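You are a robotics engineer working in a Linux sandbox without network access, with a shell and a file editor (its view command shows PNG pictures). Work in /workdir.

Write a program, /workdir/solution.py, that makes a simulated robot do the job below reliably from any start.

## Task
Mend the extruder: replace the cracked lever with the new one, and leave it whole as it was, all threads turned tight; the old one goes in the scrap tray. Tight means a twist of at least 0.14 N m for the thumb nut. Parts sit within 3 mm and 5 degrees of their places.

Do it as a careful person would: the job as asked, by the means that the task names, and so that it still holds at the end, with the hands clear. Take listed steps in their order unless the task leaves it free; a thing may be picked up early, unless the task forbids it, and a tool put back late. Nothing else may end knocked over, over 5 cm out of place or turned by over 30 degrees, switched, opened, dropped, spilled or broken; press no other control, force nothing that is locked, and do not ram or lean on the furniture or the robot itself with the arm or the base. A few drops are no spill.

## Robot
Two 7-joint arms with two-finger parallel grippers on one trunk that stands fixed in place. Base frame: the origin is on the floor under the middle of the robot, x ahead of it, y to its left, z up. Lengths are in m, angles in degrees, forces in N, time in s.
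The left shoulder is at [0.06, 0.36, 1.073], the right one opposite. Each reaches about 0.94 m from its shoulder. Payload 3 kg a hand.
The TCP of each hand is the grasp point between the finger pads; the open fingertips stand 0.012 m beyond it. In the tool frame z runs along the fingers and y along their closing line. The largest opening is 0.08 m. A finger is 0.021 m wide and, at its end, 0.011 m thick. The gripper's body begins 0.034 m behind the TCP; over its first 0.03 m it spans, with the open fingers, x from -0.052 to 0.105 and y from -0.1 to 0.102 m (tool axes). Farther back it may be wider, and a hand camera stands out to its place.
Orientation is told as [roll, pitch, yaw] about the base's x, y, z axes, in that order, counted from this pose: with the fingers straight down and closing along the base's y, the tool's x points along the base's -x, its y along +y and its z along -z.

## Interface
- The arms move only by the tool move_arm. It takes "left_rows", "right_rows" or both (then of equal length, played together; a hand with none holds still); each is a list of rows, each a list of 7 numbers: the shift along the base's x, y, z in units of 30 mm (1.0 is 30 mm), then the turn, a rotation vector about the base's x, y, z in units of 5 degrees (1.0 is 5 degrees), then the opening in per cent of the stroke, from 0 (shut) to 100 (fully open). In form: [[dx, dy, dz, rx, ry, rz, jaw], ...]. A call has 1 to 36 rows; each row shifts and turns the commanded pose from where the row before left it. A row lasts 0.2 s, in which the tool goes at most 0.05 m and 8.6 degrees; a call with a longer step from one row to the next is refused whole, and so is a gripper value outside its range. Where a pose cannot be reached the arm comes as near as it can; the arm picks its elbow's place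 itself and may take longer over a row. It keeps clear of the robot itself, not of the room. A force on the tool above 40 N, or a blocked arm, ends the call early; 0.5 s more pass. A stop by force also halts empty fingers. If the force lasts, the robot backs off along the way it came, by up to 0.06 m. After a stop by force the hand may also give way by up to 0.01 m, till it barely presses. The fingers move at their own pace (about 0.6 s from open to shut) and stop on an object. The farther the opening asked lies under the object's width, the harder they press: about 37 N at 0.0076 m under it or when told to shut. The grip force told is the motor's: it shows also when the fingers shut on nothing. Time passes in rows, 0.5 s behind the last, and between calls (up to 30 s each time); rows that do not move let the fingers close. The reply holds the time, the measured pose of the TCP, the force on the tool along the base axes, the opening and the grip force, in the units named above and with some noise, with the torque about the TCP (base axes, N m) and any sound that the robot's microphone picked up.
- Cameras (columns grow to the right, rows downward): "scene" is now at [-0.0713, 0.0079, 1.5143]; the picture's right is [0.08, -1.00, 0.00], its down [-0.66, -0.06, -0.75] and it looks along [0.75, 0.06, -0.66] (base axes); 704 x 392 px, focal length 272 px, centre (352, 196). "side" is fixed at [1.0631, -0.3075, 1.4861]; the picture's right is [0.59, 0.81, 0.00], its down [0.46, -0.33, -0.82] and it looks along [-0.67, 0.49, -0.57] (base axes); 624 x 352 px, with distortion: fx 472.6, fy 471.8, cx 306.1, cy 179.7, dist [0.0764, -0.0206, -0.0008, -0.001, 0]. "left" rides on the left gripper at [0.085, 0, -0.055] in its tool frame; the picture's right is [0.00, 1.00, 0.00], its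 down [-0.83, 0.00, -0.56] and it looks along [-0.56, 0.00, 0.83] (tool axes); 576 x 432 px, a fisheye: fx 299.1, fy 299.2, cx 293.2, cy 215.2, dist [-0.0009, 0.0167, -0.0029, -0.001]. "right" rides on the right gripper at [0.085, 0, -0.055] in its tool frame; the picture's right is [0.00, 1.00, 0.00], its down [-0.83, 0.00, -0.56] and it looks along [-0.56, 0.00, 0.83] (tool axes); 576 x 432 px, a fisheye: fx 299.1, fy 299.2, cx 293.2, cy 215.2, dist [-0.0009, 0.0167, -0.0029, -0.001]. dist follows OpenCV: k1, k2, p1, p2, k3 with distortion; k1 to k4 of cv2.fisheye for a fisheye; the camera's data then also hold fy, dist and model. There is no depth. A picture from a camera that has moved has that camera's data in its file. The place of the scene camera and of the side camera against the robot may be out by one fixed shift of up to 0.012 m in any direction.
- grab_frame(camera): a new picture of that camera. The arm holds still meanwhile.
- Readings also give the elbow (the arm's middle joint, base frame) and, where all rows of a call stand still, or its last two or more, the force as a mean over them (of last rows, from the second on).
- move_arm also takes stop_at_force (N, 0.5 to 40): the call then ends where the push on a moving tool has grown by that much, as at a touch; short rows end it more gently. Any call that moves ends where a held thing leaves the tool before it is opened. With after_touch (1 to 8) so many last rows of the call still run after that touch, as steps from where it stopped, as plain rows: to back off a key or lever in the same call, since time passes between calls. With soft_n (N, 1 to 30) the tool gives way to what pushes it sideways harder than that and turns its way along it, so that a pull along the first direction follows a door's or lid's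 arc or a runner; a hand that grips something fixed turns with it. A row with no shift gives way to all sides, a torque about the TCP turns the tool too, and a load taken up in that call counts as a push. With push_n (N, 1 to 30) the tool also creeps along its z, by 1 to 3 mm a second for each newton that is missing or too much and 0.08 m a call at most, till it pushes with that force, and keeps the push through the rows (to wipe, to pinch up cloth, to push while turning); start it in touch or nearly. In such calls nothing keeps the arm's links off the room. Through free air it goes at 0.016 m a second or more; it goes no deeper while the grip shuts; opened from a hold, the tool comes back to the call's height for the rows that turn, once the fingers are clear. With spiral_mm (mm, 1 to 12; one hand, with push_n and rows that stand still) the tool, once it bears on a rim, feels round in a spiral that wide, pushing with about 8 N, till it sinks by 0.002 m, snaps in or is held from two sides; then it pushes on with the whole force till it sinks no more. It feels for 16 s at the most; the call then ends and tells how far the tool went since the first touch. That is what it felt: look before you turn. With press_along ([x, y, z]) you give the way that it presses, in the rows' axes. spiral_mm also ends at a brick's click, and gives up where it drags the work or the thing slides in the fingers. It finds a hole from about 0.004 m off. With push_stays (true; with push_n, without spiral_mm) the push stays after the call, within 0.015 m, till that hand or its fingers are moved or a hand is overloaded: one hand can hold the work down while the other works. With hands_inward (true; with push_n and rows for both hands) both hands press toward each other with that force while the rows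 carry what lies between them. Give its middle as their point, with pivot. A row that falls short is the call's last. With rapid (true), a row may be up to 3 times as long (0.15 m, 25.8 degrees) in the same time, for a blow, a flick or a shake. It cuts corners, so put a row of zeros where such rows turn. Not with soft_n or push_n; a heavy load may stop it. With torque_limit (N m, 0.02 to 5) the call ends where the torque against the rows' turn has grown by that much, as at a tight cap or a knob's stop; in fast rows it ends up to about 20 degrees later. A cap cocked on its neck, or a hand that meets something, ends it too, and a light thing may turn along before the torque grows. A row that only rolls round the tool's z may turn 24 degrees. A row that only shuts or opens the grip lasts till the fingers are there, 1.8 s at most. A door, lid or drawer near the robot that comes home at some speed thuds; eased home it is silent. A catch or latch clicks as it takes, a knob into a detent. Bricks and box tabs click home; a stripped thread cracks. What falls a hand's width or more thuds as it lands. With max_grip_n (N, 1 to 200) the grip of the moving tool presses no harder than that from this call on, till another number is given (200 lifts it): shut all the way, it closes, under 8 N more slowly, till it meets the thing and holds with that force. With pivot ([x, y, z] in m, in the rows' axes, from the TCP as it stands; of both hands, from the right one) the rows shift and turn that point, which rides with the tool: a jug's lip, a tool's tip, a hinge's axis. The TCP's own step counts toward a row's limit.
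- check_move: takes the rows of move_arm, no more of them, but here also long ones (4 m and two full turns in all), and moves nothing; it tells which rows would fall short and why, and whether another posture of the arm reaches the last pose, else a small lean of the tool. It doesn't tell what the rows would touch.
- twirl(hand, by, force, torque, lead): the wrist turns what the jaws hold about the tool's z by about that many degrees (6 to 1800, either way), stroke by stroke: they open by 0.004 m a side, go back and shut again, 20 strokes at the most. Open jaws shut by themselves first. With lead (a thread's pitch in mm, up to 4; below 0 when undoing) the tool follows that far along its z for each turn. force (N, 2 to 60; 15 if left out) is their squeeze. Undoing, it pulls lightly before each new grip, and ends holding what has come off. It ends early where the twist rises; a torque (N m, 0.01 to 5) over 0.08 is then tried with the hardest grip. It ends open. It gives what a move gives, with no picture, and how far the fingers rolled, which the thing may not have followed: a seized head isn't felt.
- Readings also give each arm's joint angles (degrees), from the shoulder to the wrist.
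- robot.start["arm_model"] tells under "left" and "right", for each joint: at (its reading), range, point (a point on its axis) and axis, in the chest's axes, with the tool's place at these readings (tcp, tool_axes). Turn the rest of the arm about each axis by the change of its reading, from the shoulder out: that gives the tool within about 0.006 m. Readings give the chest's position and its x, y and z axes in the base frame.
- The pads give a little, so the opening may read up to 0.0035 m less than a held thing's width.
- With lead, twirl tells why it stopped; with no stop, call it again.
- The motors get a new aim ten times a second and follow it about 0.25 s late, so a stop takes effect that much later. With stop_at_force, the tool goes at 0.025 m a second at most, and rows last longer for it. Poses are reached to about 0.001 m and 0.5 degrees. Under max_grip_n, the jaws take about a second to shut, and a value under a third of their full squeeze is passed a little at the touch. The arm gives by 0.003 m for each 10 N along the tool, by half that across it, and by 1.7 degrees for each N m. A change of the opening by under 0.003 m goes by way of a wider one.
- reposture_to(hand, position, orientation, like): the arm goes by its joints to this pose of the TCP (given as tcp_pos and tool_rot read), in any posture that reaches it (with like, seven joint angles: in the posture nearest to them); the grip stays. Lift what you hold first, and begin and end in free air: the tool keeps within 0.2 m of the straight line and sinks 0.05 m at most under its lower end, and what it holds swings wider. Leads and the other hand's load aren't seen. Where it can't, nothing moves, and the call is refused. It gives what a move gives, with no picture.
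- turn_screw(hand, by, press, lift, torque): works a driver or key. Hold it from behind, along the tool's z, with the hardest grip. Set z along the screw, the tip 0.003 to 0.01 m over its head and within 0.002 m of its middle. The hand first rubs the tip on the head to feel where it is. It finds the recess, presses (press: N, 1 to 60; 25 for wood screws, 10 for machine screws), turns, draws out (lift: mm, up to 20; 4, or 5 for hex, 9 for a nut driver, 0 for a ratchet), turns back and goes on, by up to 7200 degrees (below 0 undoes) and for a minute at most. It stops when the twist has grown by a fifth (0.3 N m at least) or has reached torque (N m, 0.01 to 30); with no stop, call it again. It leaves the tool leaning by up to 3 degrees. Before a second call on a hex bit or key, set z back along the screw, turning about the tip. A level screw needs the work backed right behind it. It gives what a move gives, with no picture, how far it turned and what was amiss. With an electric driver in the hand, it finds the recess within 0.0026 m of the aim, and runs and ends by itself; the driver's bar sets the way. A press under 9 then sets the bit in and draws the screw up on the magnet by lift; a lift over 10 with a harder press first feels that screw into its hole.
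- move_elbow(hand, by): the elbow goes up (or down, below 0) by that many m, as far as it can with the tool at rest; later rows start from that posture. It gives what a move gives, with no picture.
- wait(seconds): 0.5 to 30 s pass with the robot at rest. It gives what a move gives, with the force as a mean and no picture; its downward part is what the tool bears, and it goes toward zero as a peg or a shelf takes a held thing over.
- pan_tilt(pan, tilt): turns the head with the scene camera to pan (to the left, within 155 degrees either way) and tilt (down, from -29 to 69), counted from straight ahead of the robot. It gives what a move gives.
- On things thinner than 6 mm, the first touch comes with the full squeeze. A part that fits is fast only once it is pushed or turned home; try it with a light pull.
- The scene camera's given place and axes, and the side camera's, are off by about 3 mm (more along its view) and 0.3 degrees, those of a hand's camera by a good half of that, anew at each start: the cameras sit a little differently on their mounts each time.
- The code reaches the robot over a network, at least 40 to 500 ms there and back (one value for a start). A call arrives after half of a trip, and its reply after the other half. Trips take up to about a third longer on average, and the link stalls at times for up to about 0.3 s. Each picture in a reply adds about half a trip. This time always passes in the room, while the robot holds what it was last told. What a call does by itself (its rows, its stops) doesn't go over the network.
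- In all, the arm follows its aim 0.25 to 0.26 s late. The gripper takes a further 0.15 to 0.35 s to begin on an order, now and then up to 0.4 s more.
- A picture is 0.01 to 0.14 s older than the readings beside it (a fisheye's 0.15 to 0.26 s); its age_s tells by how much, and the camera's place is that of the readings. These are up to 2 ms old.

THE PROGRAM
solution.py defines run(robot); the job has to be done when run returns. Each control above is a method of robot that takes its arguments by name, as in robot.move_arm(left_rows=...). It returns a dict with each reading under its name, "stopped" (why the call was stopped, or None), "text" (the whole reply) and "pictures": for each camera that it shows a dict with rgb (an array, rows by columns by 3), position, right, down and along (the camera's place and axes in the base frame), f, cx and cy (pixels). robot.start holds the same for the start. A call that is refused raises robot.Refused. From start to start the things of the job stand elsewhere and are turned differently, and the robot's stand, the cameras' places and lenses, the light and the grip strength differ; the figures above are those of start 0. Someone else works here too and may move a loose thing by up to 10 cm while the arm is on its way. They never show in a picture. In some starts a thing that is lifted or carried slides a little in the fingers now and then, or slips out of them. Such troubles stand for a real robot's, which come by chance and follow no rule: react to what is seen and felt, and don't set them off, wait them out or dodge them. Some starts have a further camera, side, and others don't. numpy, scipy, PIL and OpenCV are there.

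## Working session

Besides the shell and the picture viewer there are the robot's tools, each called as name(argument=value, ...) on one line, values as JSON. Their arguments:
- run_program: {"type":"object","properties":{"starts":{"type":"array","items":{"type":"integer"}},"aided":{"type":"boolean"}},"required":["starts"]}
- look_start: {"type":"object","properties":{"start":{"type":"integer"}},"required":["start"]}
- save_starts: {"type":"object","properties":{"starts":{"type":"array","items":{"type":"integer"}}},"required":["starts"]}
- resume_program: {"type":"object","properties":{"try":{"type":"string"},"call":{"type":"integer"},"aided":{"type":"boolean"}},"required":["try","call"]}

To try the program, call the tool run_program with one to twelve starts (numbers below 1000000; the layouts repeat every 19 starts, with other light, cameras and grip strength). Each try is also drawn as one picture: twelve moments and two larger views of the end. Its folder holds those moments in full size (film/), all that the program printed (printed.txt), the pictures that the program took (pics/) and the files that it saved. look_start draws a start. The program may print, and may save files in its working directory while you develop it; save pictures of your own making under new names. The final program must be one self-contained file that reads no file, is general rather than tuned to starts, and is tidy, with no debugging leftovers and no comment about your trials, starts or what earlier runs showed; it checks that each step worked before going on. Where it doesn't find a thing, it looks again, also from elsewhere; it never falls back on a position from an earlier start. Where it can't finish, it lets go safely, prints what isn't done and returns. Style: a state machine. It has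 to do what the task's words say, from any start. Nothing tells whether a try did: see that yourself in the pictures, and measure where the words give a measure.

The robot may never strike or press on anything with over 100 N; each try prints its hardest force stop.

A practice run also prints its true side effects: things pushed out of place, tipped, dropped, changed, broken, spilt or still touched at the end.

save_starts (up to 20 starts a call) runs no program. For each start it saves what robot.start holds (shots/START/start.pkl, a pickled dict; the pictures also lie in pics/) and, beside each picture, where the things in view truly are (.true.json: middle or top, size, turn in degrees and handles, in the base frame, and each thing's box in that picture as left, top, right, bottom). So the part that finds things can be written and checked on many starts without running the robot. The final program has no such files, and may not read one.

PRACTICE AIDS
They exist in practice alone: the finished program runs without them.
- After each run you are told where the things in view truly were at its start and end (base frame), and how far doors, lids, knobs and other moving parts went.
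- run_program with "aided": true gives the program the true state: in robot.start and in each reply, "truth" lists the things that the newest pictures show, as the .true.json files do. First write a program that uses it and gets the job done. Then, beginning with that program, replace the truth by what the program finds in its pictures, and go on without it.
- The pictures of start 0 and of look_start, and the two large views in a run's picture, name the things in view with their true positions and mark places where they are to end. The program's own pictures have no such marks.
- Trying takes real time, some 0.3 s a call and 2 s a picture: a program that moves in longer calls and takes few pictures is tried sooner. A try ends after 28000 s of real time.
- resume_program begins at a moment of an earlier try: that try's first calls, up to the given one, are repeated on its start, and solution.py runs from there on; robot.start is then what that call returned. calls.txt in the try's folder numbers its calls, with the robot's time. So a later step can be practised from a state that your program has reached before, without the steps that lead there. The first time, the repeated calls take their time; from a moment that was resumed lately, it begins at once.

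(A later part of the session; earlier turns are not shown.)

View /workdir/pics/m_right0.png

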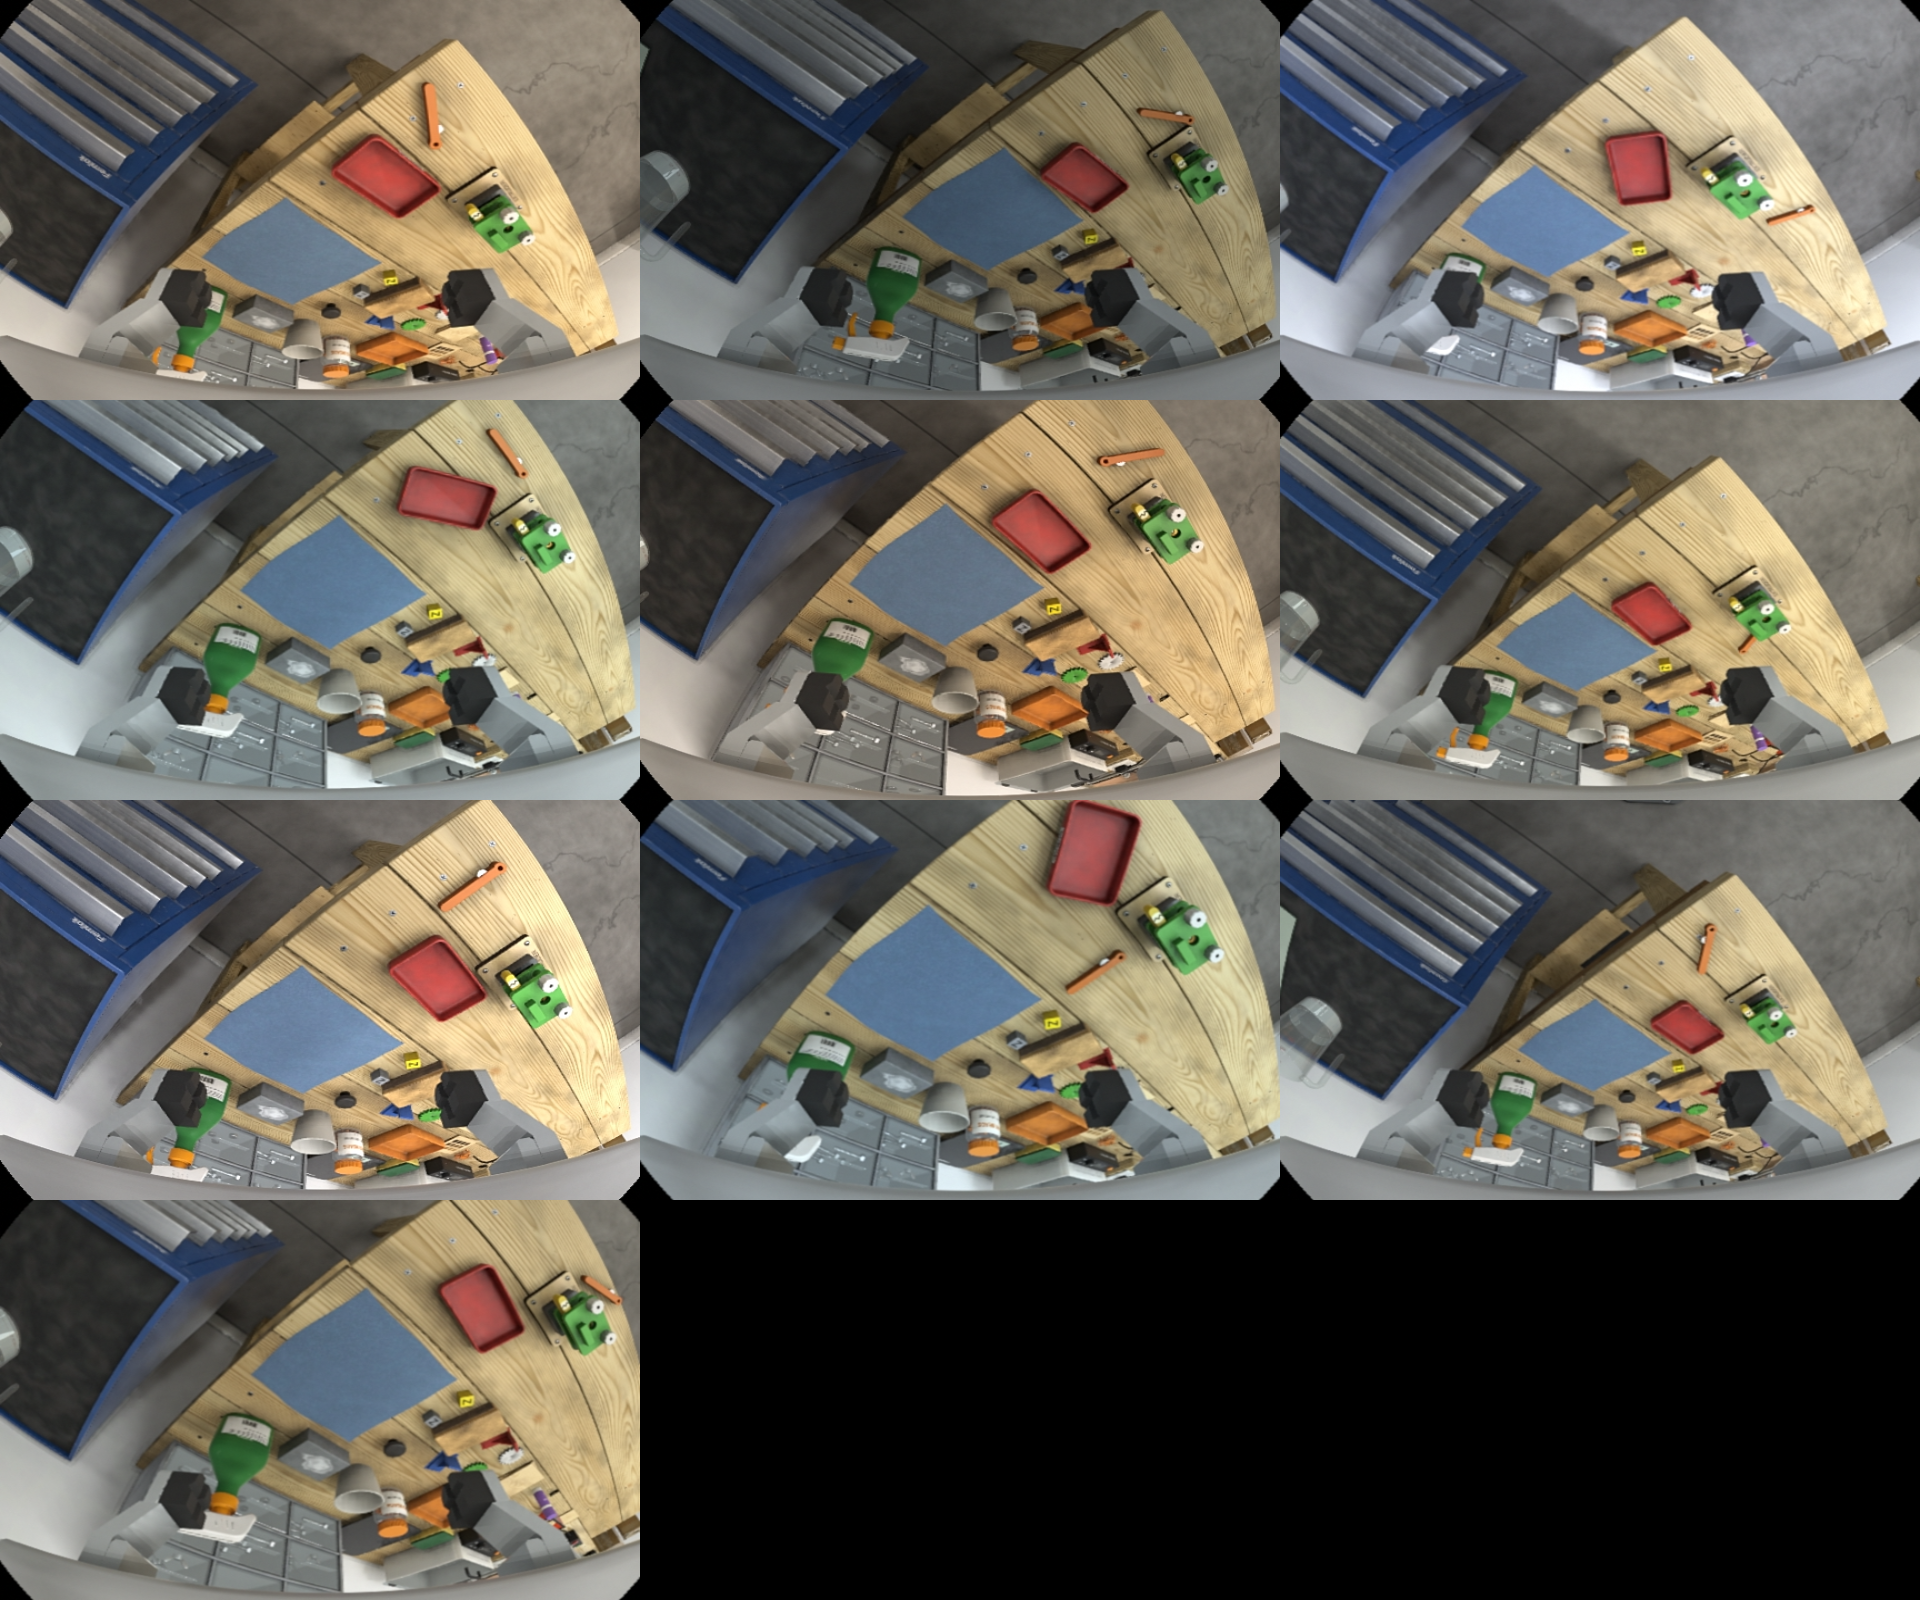

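View /workdir/pics/m_side0.png

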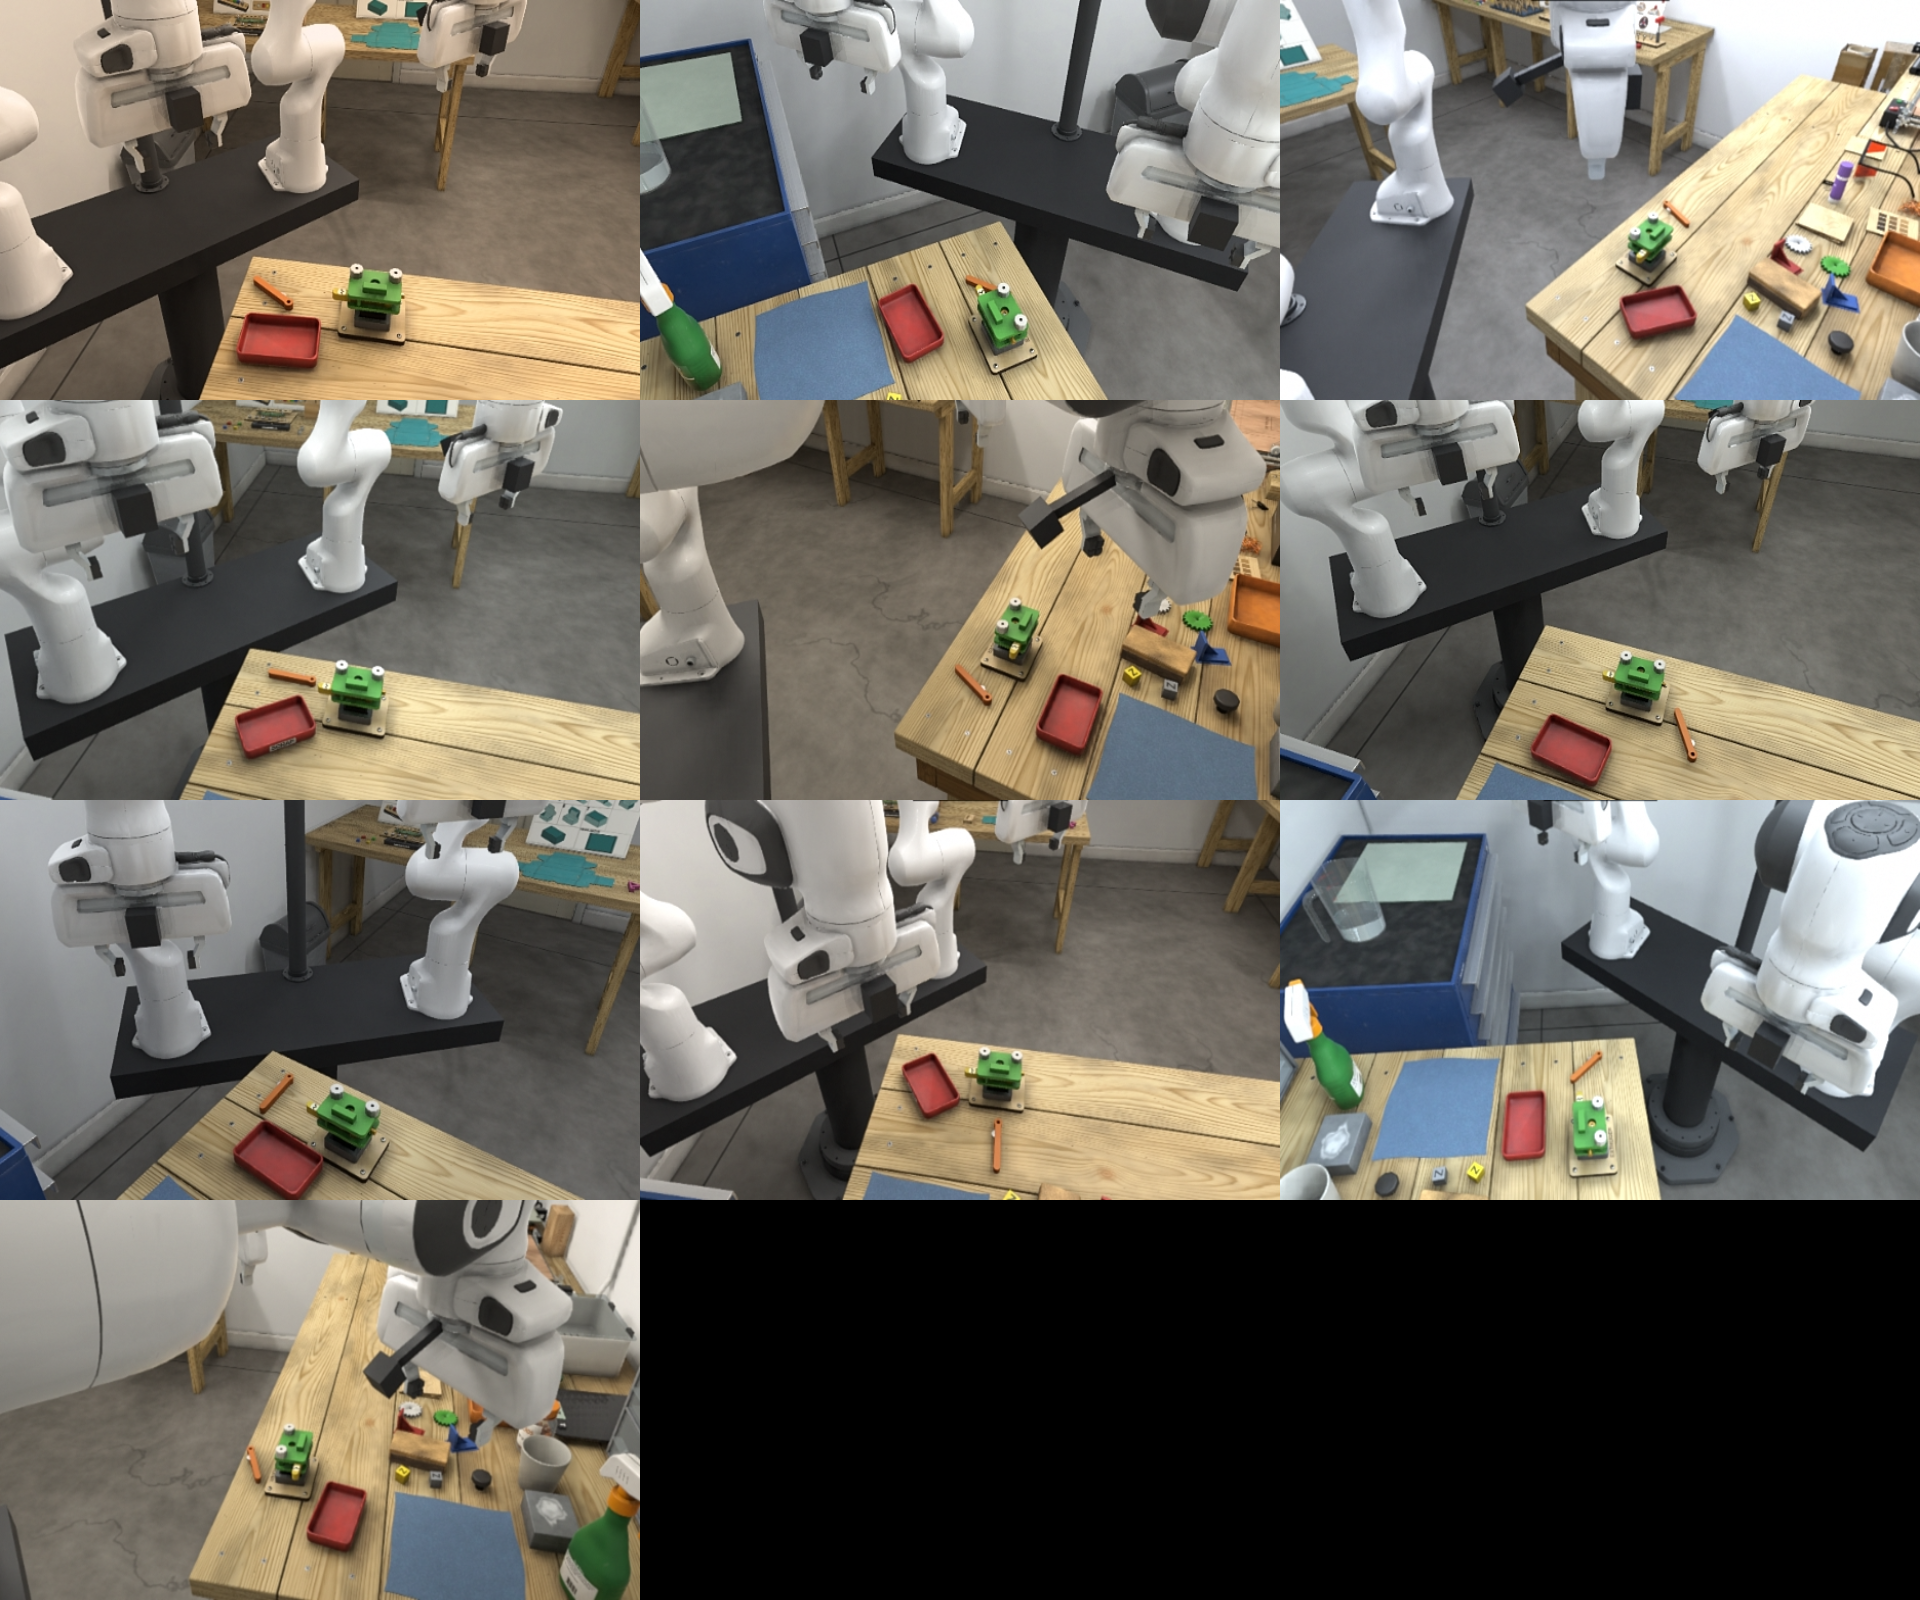

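```bash
mkdir -p /workdir/dev; cd /workdir; cat > dev/base.py <<'EOF'
import math, pickle
import numpy as np, cv2
from scipy.spatial.transform import Rotation as Rot
R0=np.diag([-1.,1.,-1.])
def rot_of(rpy): return Rot.from_euler('xyz',rpy,degrees=True).as_matrix()@R0
def Rz(a): return Rot.from_euler('z',a,degrees=True).as_matrix()
class Arm:
    def __init__(s,robot,hand):
        s.robot=robot; s.hand=hand; s.r=robot.start; s.jaw=100; s.n=0; s.log=[]
    @property
    def p(s): return np.array(s.r[s.hand+'_tcp_pos'])
    @property
    def R(s): return rot_of(s.r[s.hand+'_tool_rot'])
    def show(s,tag=''):
        r=s.r;h=s.hand
        print(tag,'t',r['time_s'],'p',r[h+'_tcp_pos'],'rot',r[h+'_tool_rot'],'F',r[h+'_wrist_force'],'T',r[h+'_torque'],'gap',r[h+'_finger_gap'],'gf',r[h+'_gripper_force'],'j',r[h+'_joint angles'],'stop',r['stopped'],'pics',list(r.get('pictures',{})))
        extra=[l for l in r['text'].split('\n') if not l.startswith(('left_','right_','chest','head','time_s'))]
        if extra: print('    TEXT:',' | '.join(extra))
    def rows(s,rows,**k):
        s.r=s.robot.move_arm(**{s.hand+'_rows':[list(map(float,x)) for x in rows]},**k); return s.r
    def go(s,p=None,R=None,jaw=None,step=0.035,turn=8,hold=0,**k):
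        if jaw is not None: s.jaw=jaw
        d=np.zeros(3) if p is None else np.array(p)-s.p
        w=np.zeros(3) if R is None else Rot.from_matrix(R@s.R.T).as_rotvec(degrees=True)
        n=max(1,math.ceil(np.linalg.norm(d)/step),math.ceil(np.linalg.norm(w)/turn))
        rows=[[*(d/n/0.03),*(w/n/5),s.jaw]]*n+[[0]*6+[s.jaw]]*hold
        while rows:
            s.rows(rows[:36],**k); rows=rows[36:]
            if s.r['stopped']: break
        return s.r
    def grab(s,tag,cam=None):
        cam=cam or s.hand
        s.r=r=s.robot.grab_frame(camera=cam)
        pic=dict(r['pictures'][cam]); pic['tcp']=s.p; pic['R']=s.R; pic['truth']=r.get('truth'); pic['gap']=r[s.hand+'_finger_gap']
        pickle.dump(pic,open(f'g_{s.n:02d}_{tag}.pkl','wb')); s.n+=1
        return pic
def thing(r,name):
    t=r['truth']; 
    if isinstance(t,dict): t=t['things']
    return [x for x in t if x['name']==name and 'centre' in x]
EOF
cat > dev/e1.py <<'EOF'
def run(robot):
    print(robot.start['truth'])
    print([m for m in dir(robot) if not m.startswith('_')])
    a=Arm(robot,'right')
    c=np.array(thing(robot.start,'extruder cover')[0]['centre'])
    for yaw in (-45,0,45,90,135):
        R=Rz(yaw)@R0
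        a.go(c+[0,0,0.10],R); a.show('high'); a.grab(f'high{yaw}')
        a.go(c+[0,0,0.04]+Rz(yaw)@[0.0,0,0],R); a.show('low'); a.grab(f'low{yaw}')
        a.go(c+[0,0,0.10],R)
    print(a.r['text'])
EOF
cat dev/base.py dev/e1.py > solution.py
```

```text
(no output)
```

run_program(starts=[2], aided=true)

```text
start 2: the program crashed; ended at 3 s after 2 calls; force stops 0; side effects: none; picture: runs/002_start2/film.png
truly, at the start (base frame, m): new lever middle [0.719, 0.044, 0.906], turned -66.0 degrees; extruder cover middle [0.631, -0.093, 0.975], turned -135.0 degrees; thumb nut middle [0.641, -0.061, 0.979], turned -135.0 degrees; thumb nut middle [0.598, -0.103, 0.979], turned -135.0 degrees; cracked lever middle [0.627, -0.115, 0.96], turned -135.0 degrees; scrap tray top [0.623, -0.218, 0.904], turned -169.0 degrees; scrap tray middle [0.623, -0.218, 0.911], turned -169.0 degrees; cleaning cloth middle [0.76, -0.367, 0.901]; printed cube middle [0.796, -0.208, 0.91], turned 13.0 degrees
truly, at the end (base frame, m): new lever middle [0.719, 0.044, 0.906], turned -66.0 degrees; extruder cover middle [0.631, -0.093, 0.975], turned -135.0 degrees; drive gear middle [0.628, -0.09, 0.96], turned -135.0 degrees; thumb nut middle [0.641, -0.061, 0.979], turned -135.0 degrees; thumb nut middle [0.598, -0.103, 0.979], turned -135.0 degrees; cracked lever middle [0.627, -0.115, 0.96], turned -135.0 degrees; scrap tray top [0.623, -0.218, 0.904], turned -169.0 degrees; scrap tray middle [0.623, -0.218, 0.911], turned -169.0 degrees; printed cube middle [0.796, -0.208, 0.91], turned 13.0 degrees; sanding block middle [0.863, -0.184, 0.915], turned -55.0 degrees; printed cube middle [0.838, -0.251, 0.91], turned 50.0 degrees; printed bracket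 middle [0.902, -0.116, 0.92], turned -61.0 degrees; cleaning cloth middle [0.76, -0.367, 0.901]; printed gear middle [0.951, -0.067, 0.904], turned -135.0 degrees; printed knob middle [0.902, -0.3, 0.913], turned 87.0 degrees; printed bracket middle [0.962, -0.205, 0.92], turned -24.0 degrees
[{'name': 'new lever', 'centre': [0.719, 0.044, 0.906], 'size': [0.091, 0.019, 0.012], 'yaw': -66.0, 'tilt': 0, 'foot_top_z': [0.9, 0.912]}, {'name': 'extruder cover', 'centre': [0.631, -0.093, 0.975], 'size': [0.08, 0.056, 0.017], 'yaw': -135.0, 'tilt': 0, 'foot_top_z': [0.967, 0.984]}, {'name': 'thumb nut', 'centre': [0.641, -0.061, 0.979], 'size': [0.021, 0.02, 0.012], 'yaw': -135.0, 'tilt': 0, 'foot_top_z': [0.973, 0.985]}, {'name': 'thumb nut', 'centre': [0.598, -0.103, 0.979], 'size': [0.021, 0.02, 0.012], 'yaw': -135.0, 'tilt': 0, 'foot_top_z': [0.973, 0.985]}, {'name': 'cracked lever', 'centre': [0.627, -0.115, 0.96], 'size': [0.091, 0.019, 0.012], 'yaw': -135.0, 'tilt': 0, 'foot_top_z': [0.954, 0.966]}, {'name': 'scrap tray', 'top': [0.623, -0.218, 0.904], 'size': [0.114, 0.069], 'yaw': -169.0}, {'name': 'scrap tray', 'centre': [0.623, -0.218, 0.911], 'size': [0.12, 0.075, 0.022], 'yaw': -169.0, 'tilt': 0, 'foot_top_z': [0.9, 0.922]}, {'name': 'cleaning cloth', 'centre': [0.76, -0.367, 0.901], 'corners': [[0.899, -0.369, 0.902], [0.764, -0.224, 0.901], [0.62, -0.359, 0.901], [0.756, -0.504, 0.901]], 'top_z': 0.902}, {'name': 'printed cube', 'centre': [0.796, -0.208, 0.91], 'size': [0.02, 0.02, 0.02], 'yaw': 13.0, 'tilt': 0, 'foot_top_z': [0.9, 0.92]}]
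['Refused', 'start']
high t 2.4 p [0.6306, -0.0936, 1.0756] rot [-0.2, 0.0, -45.2] F [0.4, -0.3, 0.5] T [0.01, -0.01, 0.0] gap 0.0801 gf 0.0 j [11.9, 14.7, 14.6, 99.1, -4.1, 67.0, 72.8] stop None pics []
    TEXT: right joints allow a turn about the tool's z of: [50.0, -310.0]
Traceback (most recent call last):
  File "solution.py", line 48, in run
    a.go(c+[0,0,0.10],R); a.show('high'); a.grab(f'high{yaw}')
                                          ~~~~~~^^^^^^^^^^^^^^
  File "solution.py", line 34, in grab
    pic=dict(r['pictures'][cam]); pic['tcp']=s.p; pic['R']=s.R; pic['truth']=r.get('truth'); pic['gap']=r[s.hand+'_finger_gap']
                                             ^^^
  File "solution.py", line 11, in p
    def p(s): return np.array(s.r[s.hand+'_tcp_pos'])
                              ~~~^^^^^^^^^^^^^^^^^^^
KeyError: 'right_tcp_pos'
```

```bash
cd /workdir; sed -i 's/s.r=r=s.robot.grab_frame(camera=cam)/r=s.robot.grab_frame(camera=cam)/; s/pic\[.gap.\]=r\[/pic["gap"]=s.r[/' dev/base.py; cat dev/base.py dev/e1.py > solution.py; ls runs/* ; cat runs/002_start2/calls.txt
```

```text
calls.txt
film
film.png
pics
printed.txt
solution.py
1 2.4 s move_arm
2 2.9 s grab_frame
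```

run_program(starts=[2], aided=true)

```text
start 2: the program ran to its end; ended at 34 s after 25 calls; force stops 0; side effects: none; picture: runs/003_start2/film.png
truly, at the start (base frame, m): new lever middle [0.719, 0.044, 0.906], turned -66.0 degrees; extruder cover middle [0.631, -0.093, 0.975], turned -135.0 degrees; thumb nut middle [0.641, -0.061, 0.979], turned -135.0 degrees; thumb nut middle [0.598, -0.103, 0.979], turned -135.0 degrees; cracked lever middle [0.627, -0.115, 0.96], turned -135.0 degrees; scrap tray top [0.623, -0.218, 0.904], turned -169.0 degrees; scrap tray middle [0.623, -0.218, 0.911], turned -169.0 degrees; cleaning cloth middle [0.76, -0.367, 0.901]; printed cube middle [0.796, -0.208, 0.91], turned 13.0 degrees
truly, at the end (base frame, m): new lever middle [0.719, 0.044, 0.906], turned -66.0 degrees; extruder cover middle [0.631, -0.093, 0.975], turned -135.0 degrees; drive gear middle [0.628, -0.09, 0.96], turned -135.0 degrees; thumb nut middle [0.641, -0.061, 0.979], turned -135.0 degrees; thumb nut middle [0.598, -0.103, 0.979], turned -135.0 degrees; cracked lever middle [0.627, -0.115, 0.96], turned -135.0 degrees; scrap tray top [0.623, -0.218, 0.904], turned -169.0 degrees; scrap tray middle [0.623, -0.218, 0.911], turned -169.0 degrees; printed cube middle [0.796, -0.208, 0.91], turned 13.0 degrees; sanding block middle [0.863, -0.184, 0.915], turned -55.0 degrees; printed cube middle [0.838, -0.251, 0.91], turned 50.0 degrees; printed bracket middle [0.902, -0.116, 0.92], turned -61.0 degrees; cleaning cloth middle [0.76, -0.367, 0.901]; printed gear middle [0.951, -0.067, 0.904], turned -135.0 degrees; printed knob middle [0.902, -0.3, 0.913], turned 87.0 degrees; printed bracket middle [0.962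, -0.205, 0.92], turned -24.0 degrees
 0.0801 gf 0.1 j [9.1, 17.7, 17.7, 104.3, -6.2, 58.9, 29.1] stop None pics []
    TEXT: right joints allow a turn about the tool's z of: [90.0, -260.0]
high t 16.9 p [0.631, -0.0926, 1.0751] rot [0.0, 0.1, 44.9] F [-0.2, 0.2, 0.3] T [-0.02, 0.0, 0.01] gap 0.0801 gf 0.0 j [5.3, 15.2, 22.1, 99.1, -6.2, 66.9, -15.7] stop None pics []
    TEXT: right joints allow a turn about the tool's z of: [140.0, -200.0]
low t 19.1 p [0.631, -0.0918, 1.0151] rot [0.0, 0.1, 44.6] F [-0.1, -0.7, 0.8] T [-0.02, -0.01, 0.01] gap 0.0801 gf 0.0 j [5.8, 18.3, 21.4, 103.9, -7.7, 59.3, -14.5] stop None pics []
    TEXT: right joints allow a turn about the tool's z of: [140.0, -220.0]
high t 23.4 p [0.6312, -0.0926, 1.0748] rot [0.0, -0.2, 90.2] F [0.1, -0.1, -1.4] T [-0.01, 0.01, 0.0] gap 0.0801 gf 0.1 j [1.5, 15.6, 26.2, 99.3, -7.2, 66.7, -60.5] stop None pics []
    TEXT: right joints allow a turn about the tool's z of: [180.0, -170.0]
low t 25.5 p [0.6306, -0.092, 1.0153] rot [-0.1, -0.2, 90.0] F [-0.3, 0.2, 1.3] T [-0.02, -0.05, 0.01] gap 0.0801 gf 0.0 j [2.1, 18.6, 25.4, 104.2, -9.0, 59.1, -59.1] stop None pics []
    TEXT: right joints allow a turn about the tool's z of: [180.0, -170.0]
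high t 30.0 p [0.6321, -0.0939, 1.0745] rot [0.1, 0.0, 135.0] F [-0.2, -0.9, -0.3] T [0.0, 0.01, -0.02] gap 0.0801 gf 0.2 j [-2.2, 16.3, 30.5, 99.0, -9.0, 67.1, -104.3] stop None pics []
    TEXT: right joints allow a turn about the tool's z of: [230.0, -130.0]
low t 32.0 p [0.6297, -0.093, 1.0156] rot [0.0, 0.0, 134.8] F [0.0, 0.6, 0.8] T [0.03, 0.02, 0.01] gap 0.0801 gf 0.0 j [-3.7, 19.5, 31.9, 104.2, -11.8, 59.6, -102.1] stop None pics []
    TEXT: right joints allow a turn about the tool's z of: [230.0, -130.0]
time_s: 34.2
left_tcp_pos: [0.5788, 0.2138, 1.2322]
left_tool_rot: [0.0, 0.0, 0.0]
left_wrist_force: [0.3, 0.1, -0.6]
left_torque: [0.0, 0.01, 0.02]
left_finger_gap: 0.08
left_gripper_force: 0.1
left_joint angles: [10.1, -3.9, 5.4, 99.4, 0.4, 84.5, 15.5]
left_elbow: [0.1189, 0.3423, 1.3944]
right_tcp_pos: [0.6314, -0.0927, 1.0753]
right_tool_rot: [-0.1, 0.1, 135.3]
right_wrist_force: [0.6, 0.1, 0.1]
right_torque: [0.0, 0.04, 0.05]
right_finger_gap: 0.0801
right_gripper_force: 0.0
right_joint angles: [-4.1, 16.5, 32.7, 99.1, -9.7, 67.1, -104.0]
right_elbow: [0.2204, -0.3258, 1.3553]
right joints allow a turn about the tool's z of: [230.0, -130.0]
chest position: [0.0001, -0.0, 1.073]
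chest axes: [[1.0, 0.0, -0.0001], [0.0, 1.0, 0.0], [0.0001, 0.0, 1.0]]
head pan, tilt: [-10.0, 39.2]
```

```bash
cd /workdir; ls -R runs/003_start2 | head -70; cat > dev/view.py <<'EOF'
import sys,pickle,cv2,numpy as np
def load(f): return pickle.load(open(f,'rb'))
def montage(ims,out,cols=2):
    h=max(i.shape[0] for i in ims); w=max(i.shape[1] for i in ims)
    ims=[cv2.copyMakeBorder(i,0,h-i.shape[0],0,w-i.shape[1],cv2.BORDER_CONSTANT) for i in ims]
    while len(ims)%cols: ims.append(ims[0]*0)
    cv2.imwrite(out,np.vstack([np.hstack(ims[i:i+cols]) for i in range(0,len(ims),cols)]))
if __name__=='__main__':
    out=sys.argv[1]; x0,y0,x1,y1,sc,cols=map(float,sys.argv[2].split(','))
    ims=[]
    for f in sys.argv[3:]:
        im=load(f)['rgb'][:,:,::-1] if f.endswith('pkl') else cv2.imread(f)
        im=cv2.resize(im[int(y0):int(y1),int(x0):int(x1)],None,fx=sc,fy=sc,interpolation=cv2.INTER_CUBIC)
        cv2.putText(im,f.split('/')[-1][:-4],(5,18),0,0.6,(255,0,255),2); ims.append(im)
    montage(ims,out,int(cols))
EOF
python3 dev/view.py pics/a.png 120,80,470,400,2.2,2 $(ls runs/003_start2/g_*low*.pkl)
```

```text
runs/003_start2:
calls.txt
film
film.png
g_00_high-45.pkl
g_01_low-45.pkl
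g_02_high0.pkl
g_03_low0.pkl
g_04_high45.pkl
g_05_low45.pkl
g_06_high90.pkl
g_07_low90.pkl
g_08_high135.pkl
g_09_low135.pkl
pics
printed.txt
solution.py

runs/003_start2/film:
00_0s.png
01_6s.png
02_6s.png
03_13s.png
04_13s.png
05_19s.png
06_19s.png
07_26s.png
08_26s.png
09_32s.png
10_32s.png
11_34s.png

runs/003_start2/pics:
000_left.json
000_left.png
000_right.json
000_right.png
000_scene.json
000_scene.png
000_side.json
000_side.png
002_right.json
002_right.png
005_right.json
005_right.png
008_right.json
008_right.png
011_right.json
011_right.png
014_right.json
014_right.png
017_right.json
017_right.png
020_right.json
020_right.png
023_right.json
023_right.png
026_right.json
026_right.png
029_right.json
029_right.png
```

View /workdir/pics/a.png

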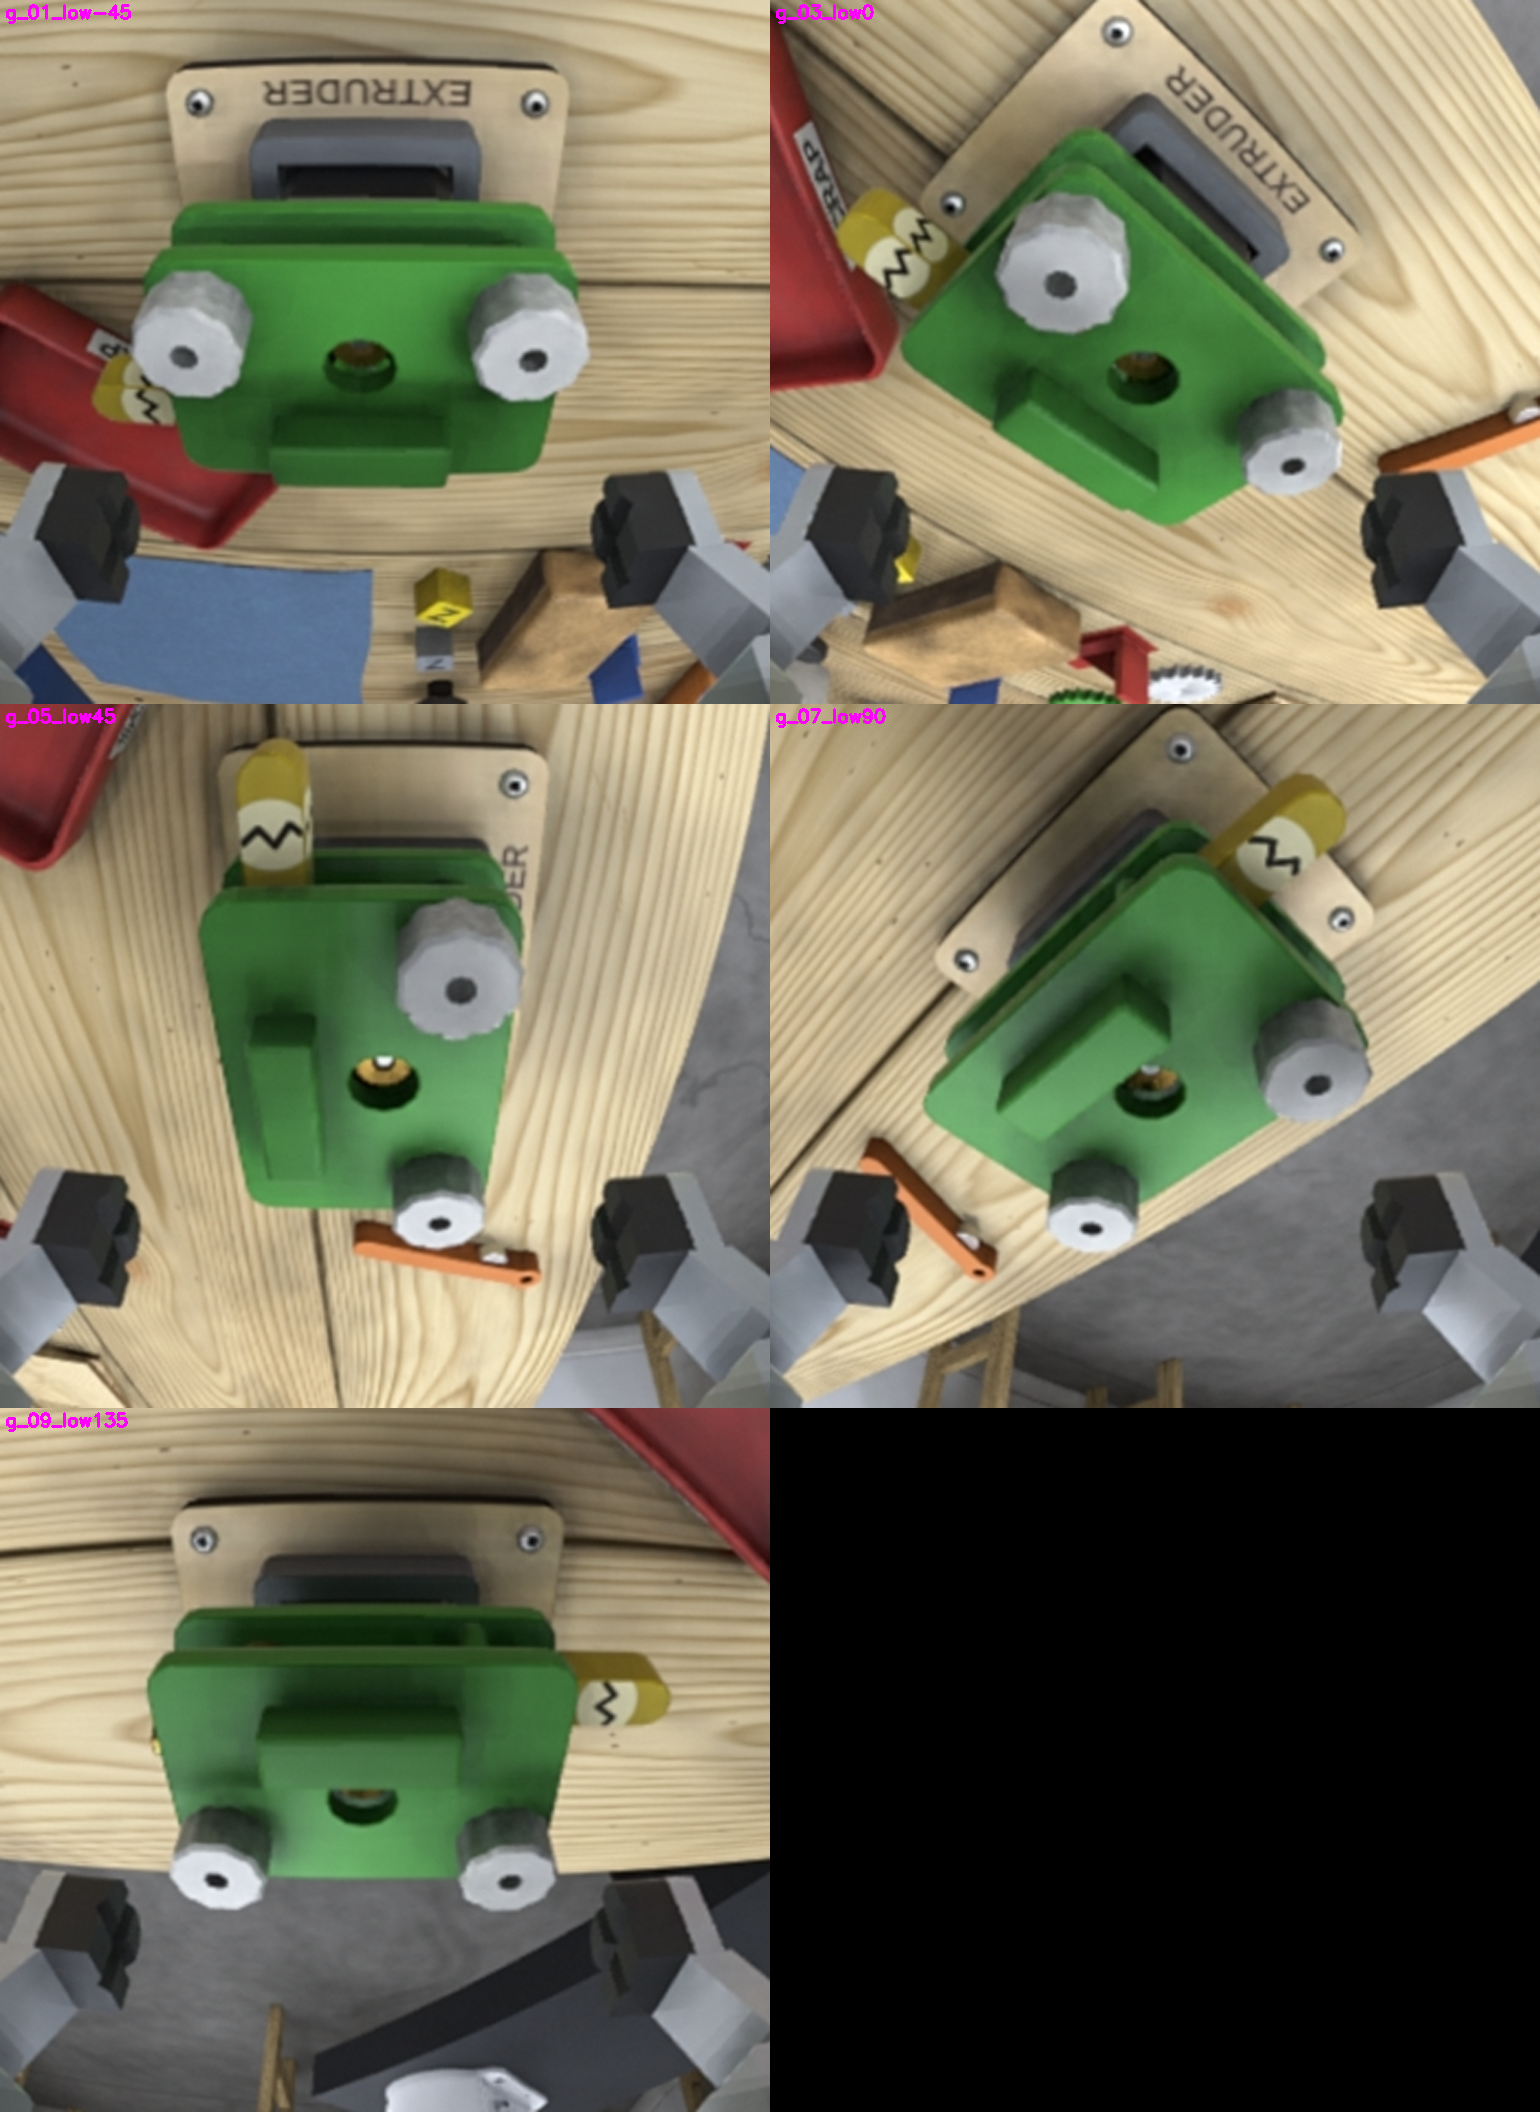

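```bash
cd /workdir; cat > dev/geo.py <<'EOF'
import numpy as np, cv2, pickle, math
def project(pic,P):
    P=np.asarray(P,float); d=P-pic['position']
    x=d@pic['right']; y=d@pic['down']; z=d@pic['along']
    f=pic['f']; fy=pic.get('fy',f); k=pic.get('dist')
    if pic.get('model')=='fisheye':
        r=np.hypot(x,y)+1e-12; t=np.arctan2(r,z); t2=t*t
        s=t*(1+t2*(k[0]+t2*(k[1]+t2*(k[2]+t2*k[3]))))/r
        return np.stack([pic['cx']+f*x*s,pic['cy']+fy*y*s],-1)
    z=np.maximum(z,1e-6); x=x/z; y=y/z
    if k is not None:
        r2=x*x+y*y; g=1+r2*(k[0]+r2*(k[1]+r2*k[4]))
        x,y=x*g+2*k[2]*x*y+k[3]*(r2+2*x*x),y*g+k[2]*(r2+2*y*y)+2*k[3]*x*y
    return np.stack([pic['cx']+f*x,pic['cy']+fy*y],-1)
def ortho(pic,c,z,yaw=0,half=0.06,res=0.0002):
    n=int(round(2*half/res)); g=(np.arange(n)-(n-1)/2)*res
    u,v=np.meshgrid(g,-g); a=math.radians(yaw)
    P=np.stack([c[0]+u*math.cos(a)-v*math.sin(a),c[1]+u*math.sin(a)+v*math.cos(a),np.full_like(u,z)],-1)
    uv=project(pic,P).astype(np.float32)
    return cv2.remap(pic['rgb'],uv[...,0],uv[...,1],cv2.INTER_CUBIC)
def grid(im,half,res,step=0.01):
    im=np.ascontiguousarray(im[:,:,::-1]); n=im.shape[0]
    for k in range(-int(half/step),int(half/step)+1):
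        q=int(round((n-1)/2+k*step/res))
        for j in range(-int(half/step),int(half/step)+1):
            w=int(round((n-1)/2+j*step/res)); cv2.drawMarker(im,(q,w),(255,0,255),cv2.MARKER_CROSS,7,1)
        cv2.putText(im,str(round(k*step*1000)),(q-10,12),0,0.4,(255,255,0),1); cv2.putText(im,str(round(-k*step*1000)),(0,q+4),0,0.4,(255,255,0),1)
    return im
def ray(pic,uv):
    uv=np.asarray(uv,float); x=(uv[...,0]-pic['cx'])/pic['f']; y=(uv[...,1]-pic['cy'])/pic['fy']; k=pic['dist']
    r=np.hypot(x,y)+1e-12; t=r.copy()
    for _ in range(8):
        t2=t*t; t=r/(1+t2*(k[0]+t2*(k[1]+t2*(k[2]+t2*k[3]))))
    s=np.sin(t)/r
    return (x*s)[...,None]*pic['right']+(y*s)[...,None]*pic['down']+np.cos(t)[...,None]*pic['along']
EOF
cat > dev/e2.py <<'EOF'
def run(robot):
    a=Arm(robot,'right')
    c=np.array(thing(robot.start,'extruder cover')[0]['centre'])
    nuts=[np.array(t['centre']) for t in thing(robot.start,'thumb nut')]
    R=Rz(45)@R0
    spots=[c+Rz(45)@[0.12,0.03,0],c+Rz(45)@[0.12,-0.03,0]]
    spots=[c+Rz(45)@[0.0,-0.10,0],c+Rz(45)@[0.06,-0.10,0]]
    for i,n in enumerate(nuts):
        a.go([n[0],n[1],1.04],R,jaw=42); a.show('above')
        a.go([n[0],n[1],1.0],R,hold=2); a.show('above')
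        a.go([n[0],n[1],0.987],R,stop_at_force=5); a.show('at'); a.grab(f'nut{i}_at')
        for k in range(4):
            a.r=robot.twirl(hand='right',by=-720,force=15,lead=-1.0); a.show('twirl'); a.grab(f'nut{i}_tw{k}')
            print([ (t['centre'],t['yaw']) for t in thing(a.r,'thumb nut')])
            if a.r['right_finger_gap']<0.022: break
        else: return
        a.jaw=0
        a.go(a.p+[0,0,0.03]); a.show('lift'); a.grab(f'nut{i}_lift')
        a.go([*spots[i][:2],1.03],R); a.go([*spots[i][:2],0.93],R); a.grab(f'nut{i}_held')
        a.go([*spots[i][:2],0.90],R,stop_at_force=3); a.show('down')
        a.go(jaw=45,hold=3); a.grab(f'nut{i}_put'); a.go([*spots[i][:2],1.03],R)
    a.go(c+[0,0,0.04],R,jaw=100); a.grab('nonuts')
EOF
cat dev/base.py dev/e2.py > solution.py
python3 -c "
import sys; sys.path.insert(0,'dev')
from geo import *; from view import *
import glob
ims=[]
for f in ['g_01_low-45','g_05_low45','g_09_low135']:
    p=load(f'runs/003_start2/{f}.pkl')
    print(p['R'].T@(p['position']-p['tcp']),p['R'].T@p['along'],p['R'].T@p['right'])
    for z in (0.973,0.985): ims.append(grid(ortho(p,[0.631,-0.093],z,-135,0.07,0.0002),0.07,0.0002))
montage(ims,'pics/a.png',2)
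"
```

```text
[ 0.08496473  0.00016877 -0.05509543] [-0.56062268  0.00119509  0.82813491] [-6.02059398e-04  9.99990718e-01 -1.78638523e-03]
[ 0.0852992  -0.00080697 -0.05515121] [-0.56387404  0.00208806  0.82581711] [ 4.79983022e-04  1.00001146e+00 -2.29916577e-03]
[ 0.08548844 -0.00036912 -0.0549    ] [-5.64558019e-01 -1.50646012e-04  8.25400000e-01] [-3.27735416e-04  9.99997646e-01  0.00000000e+00]
```

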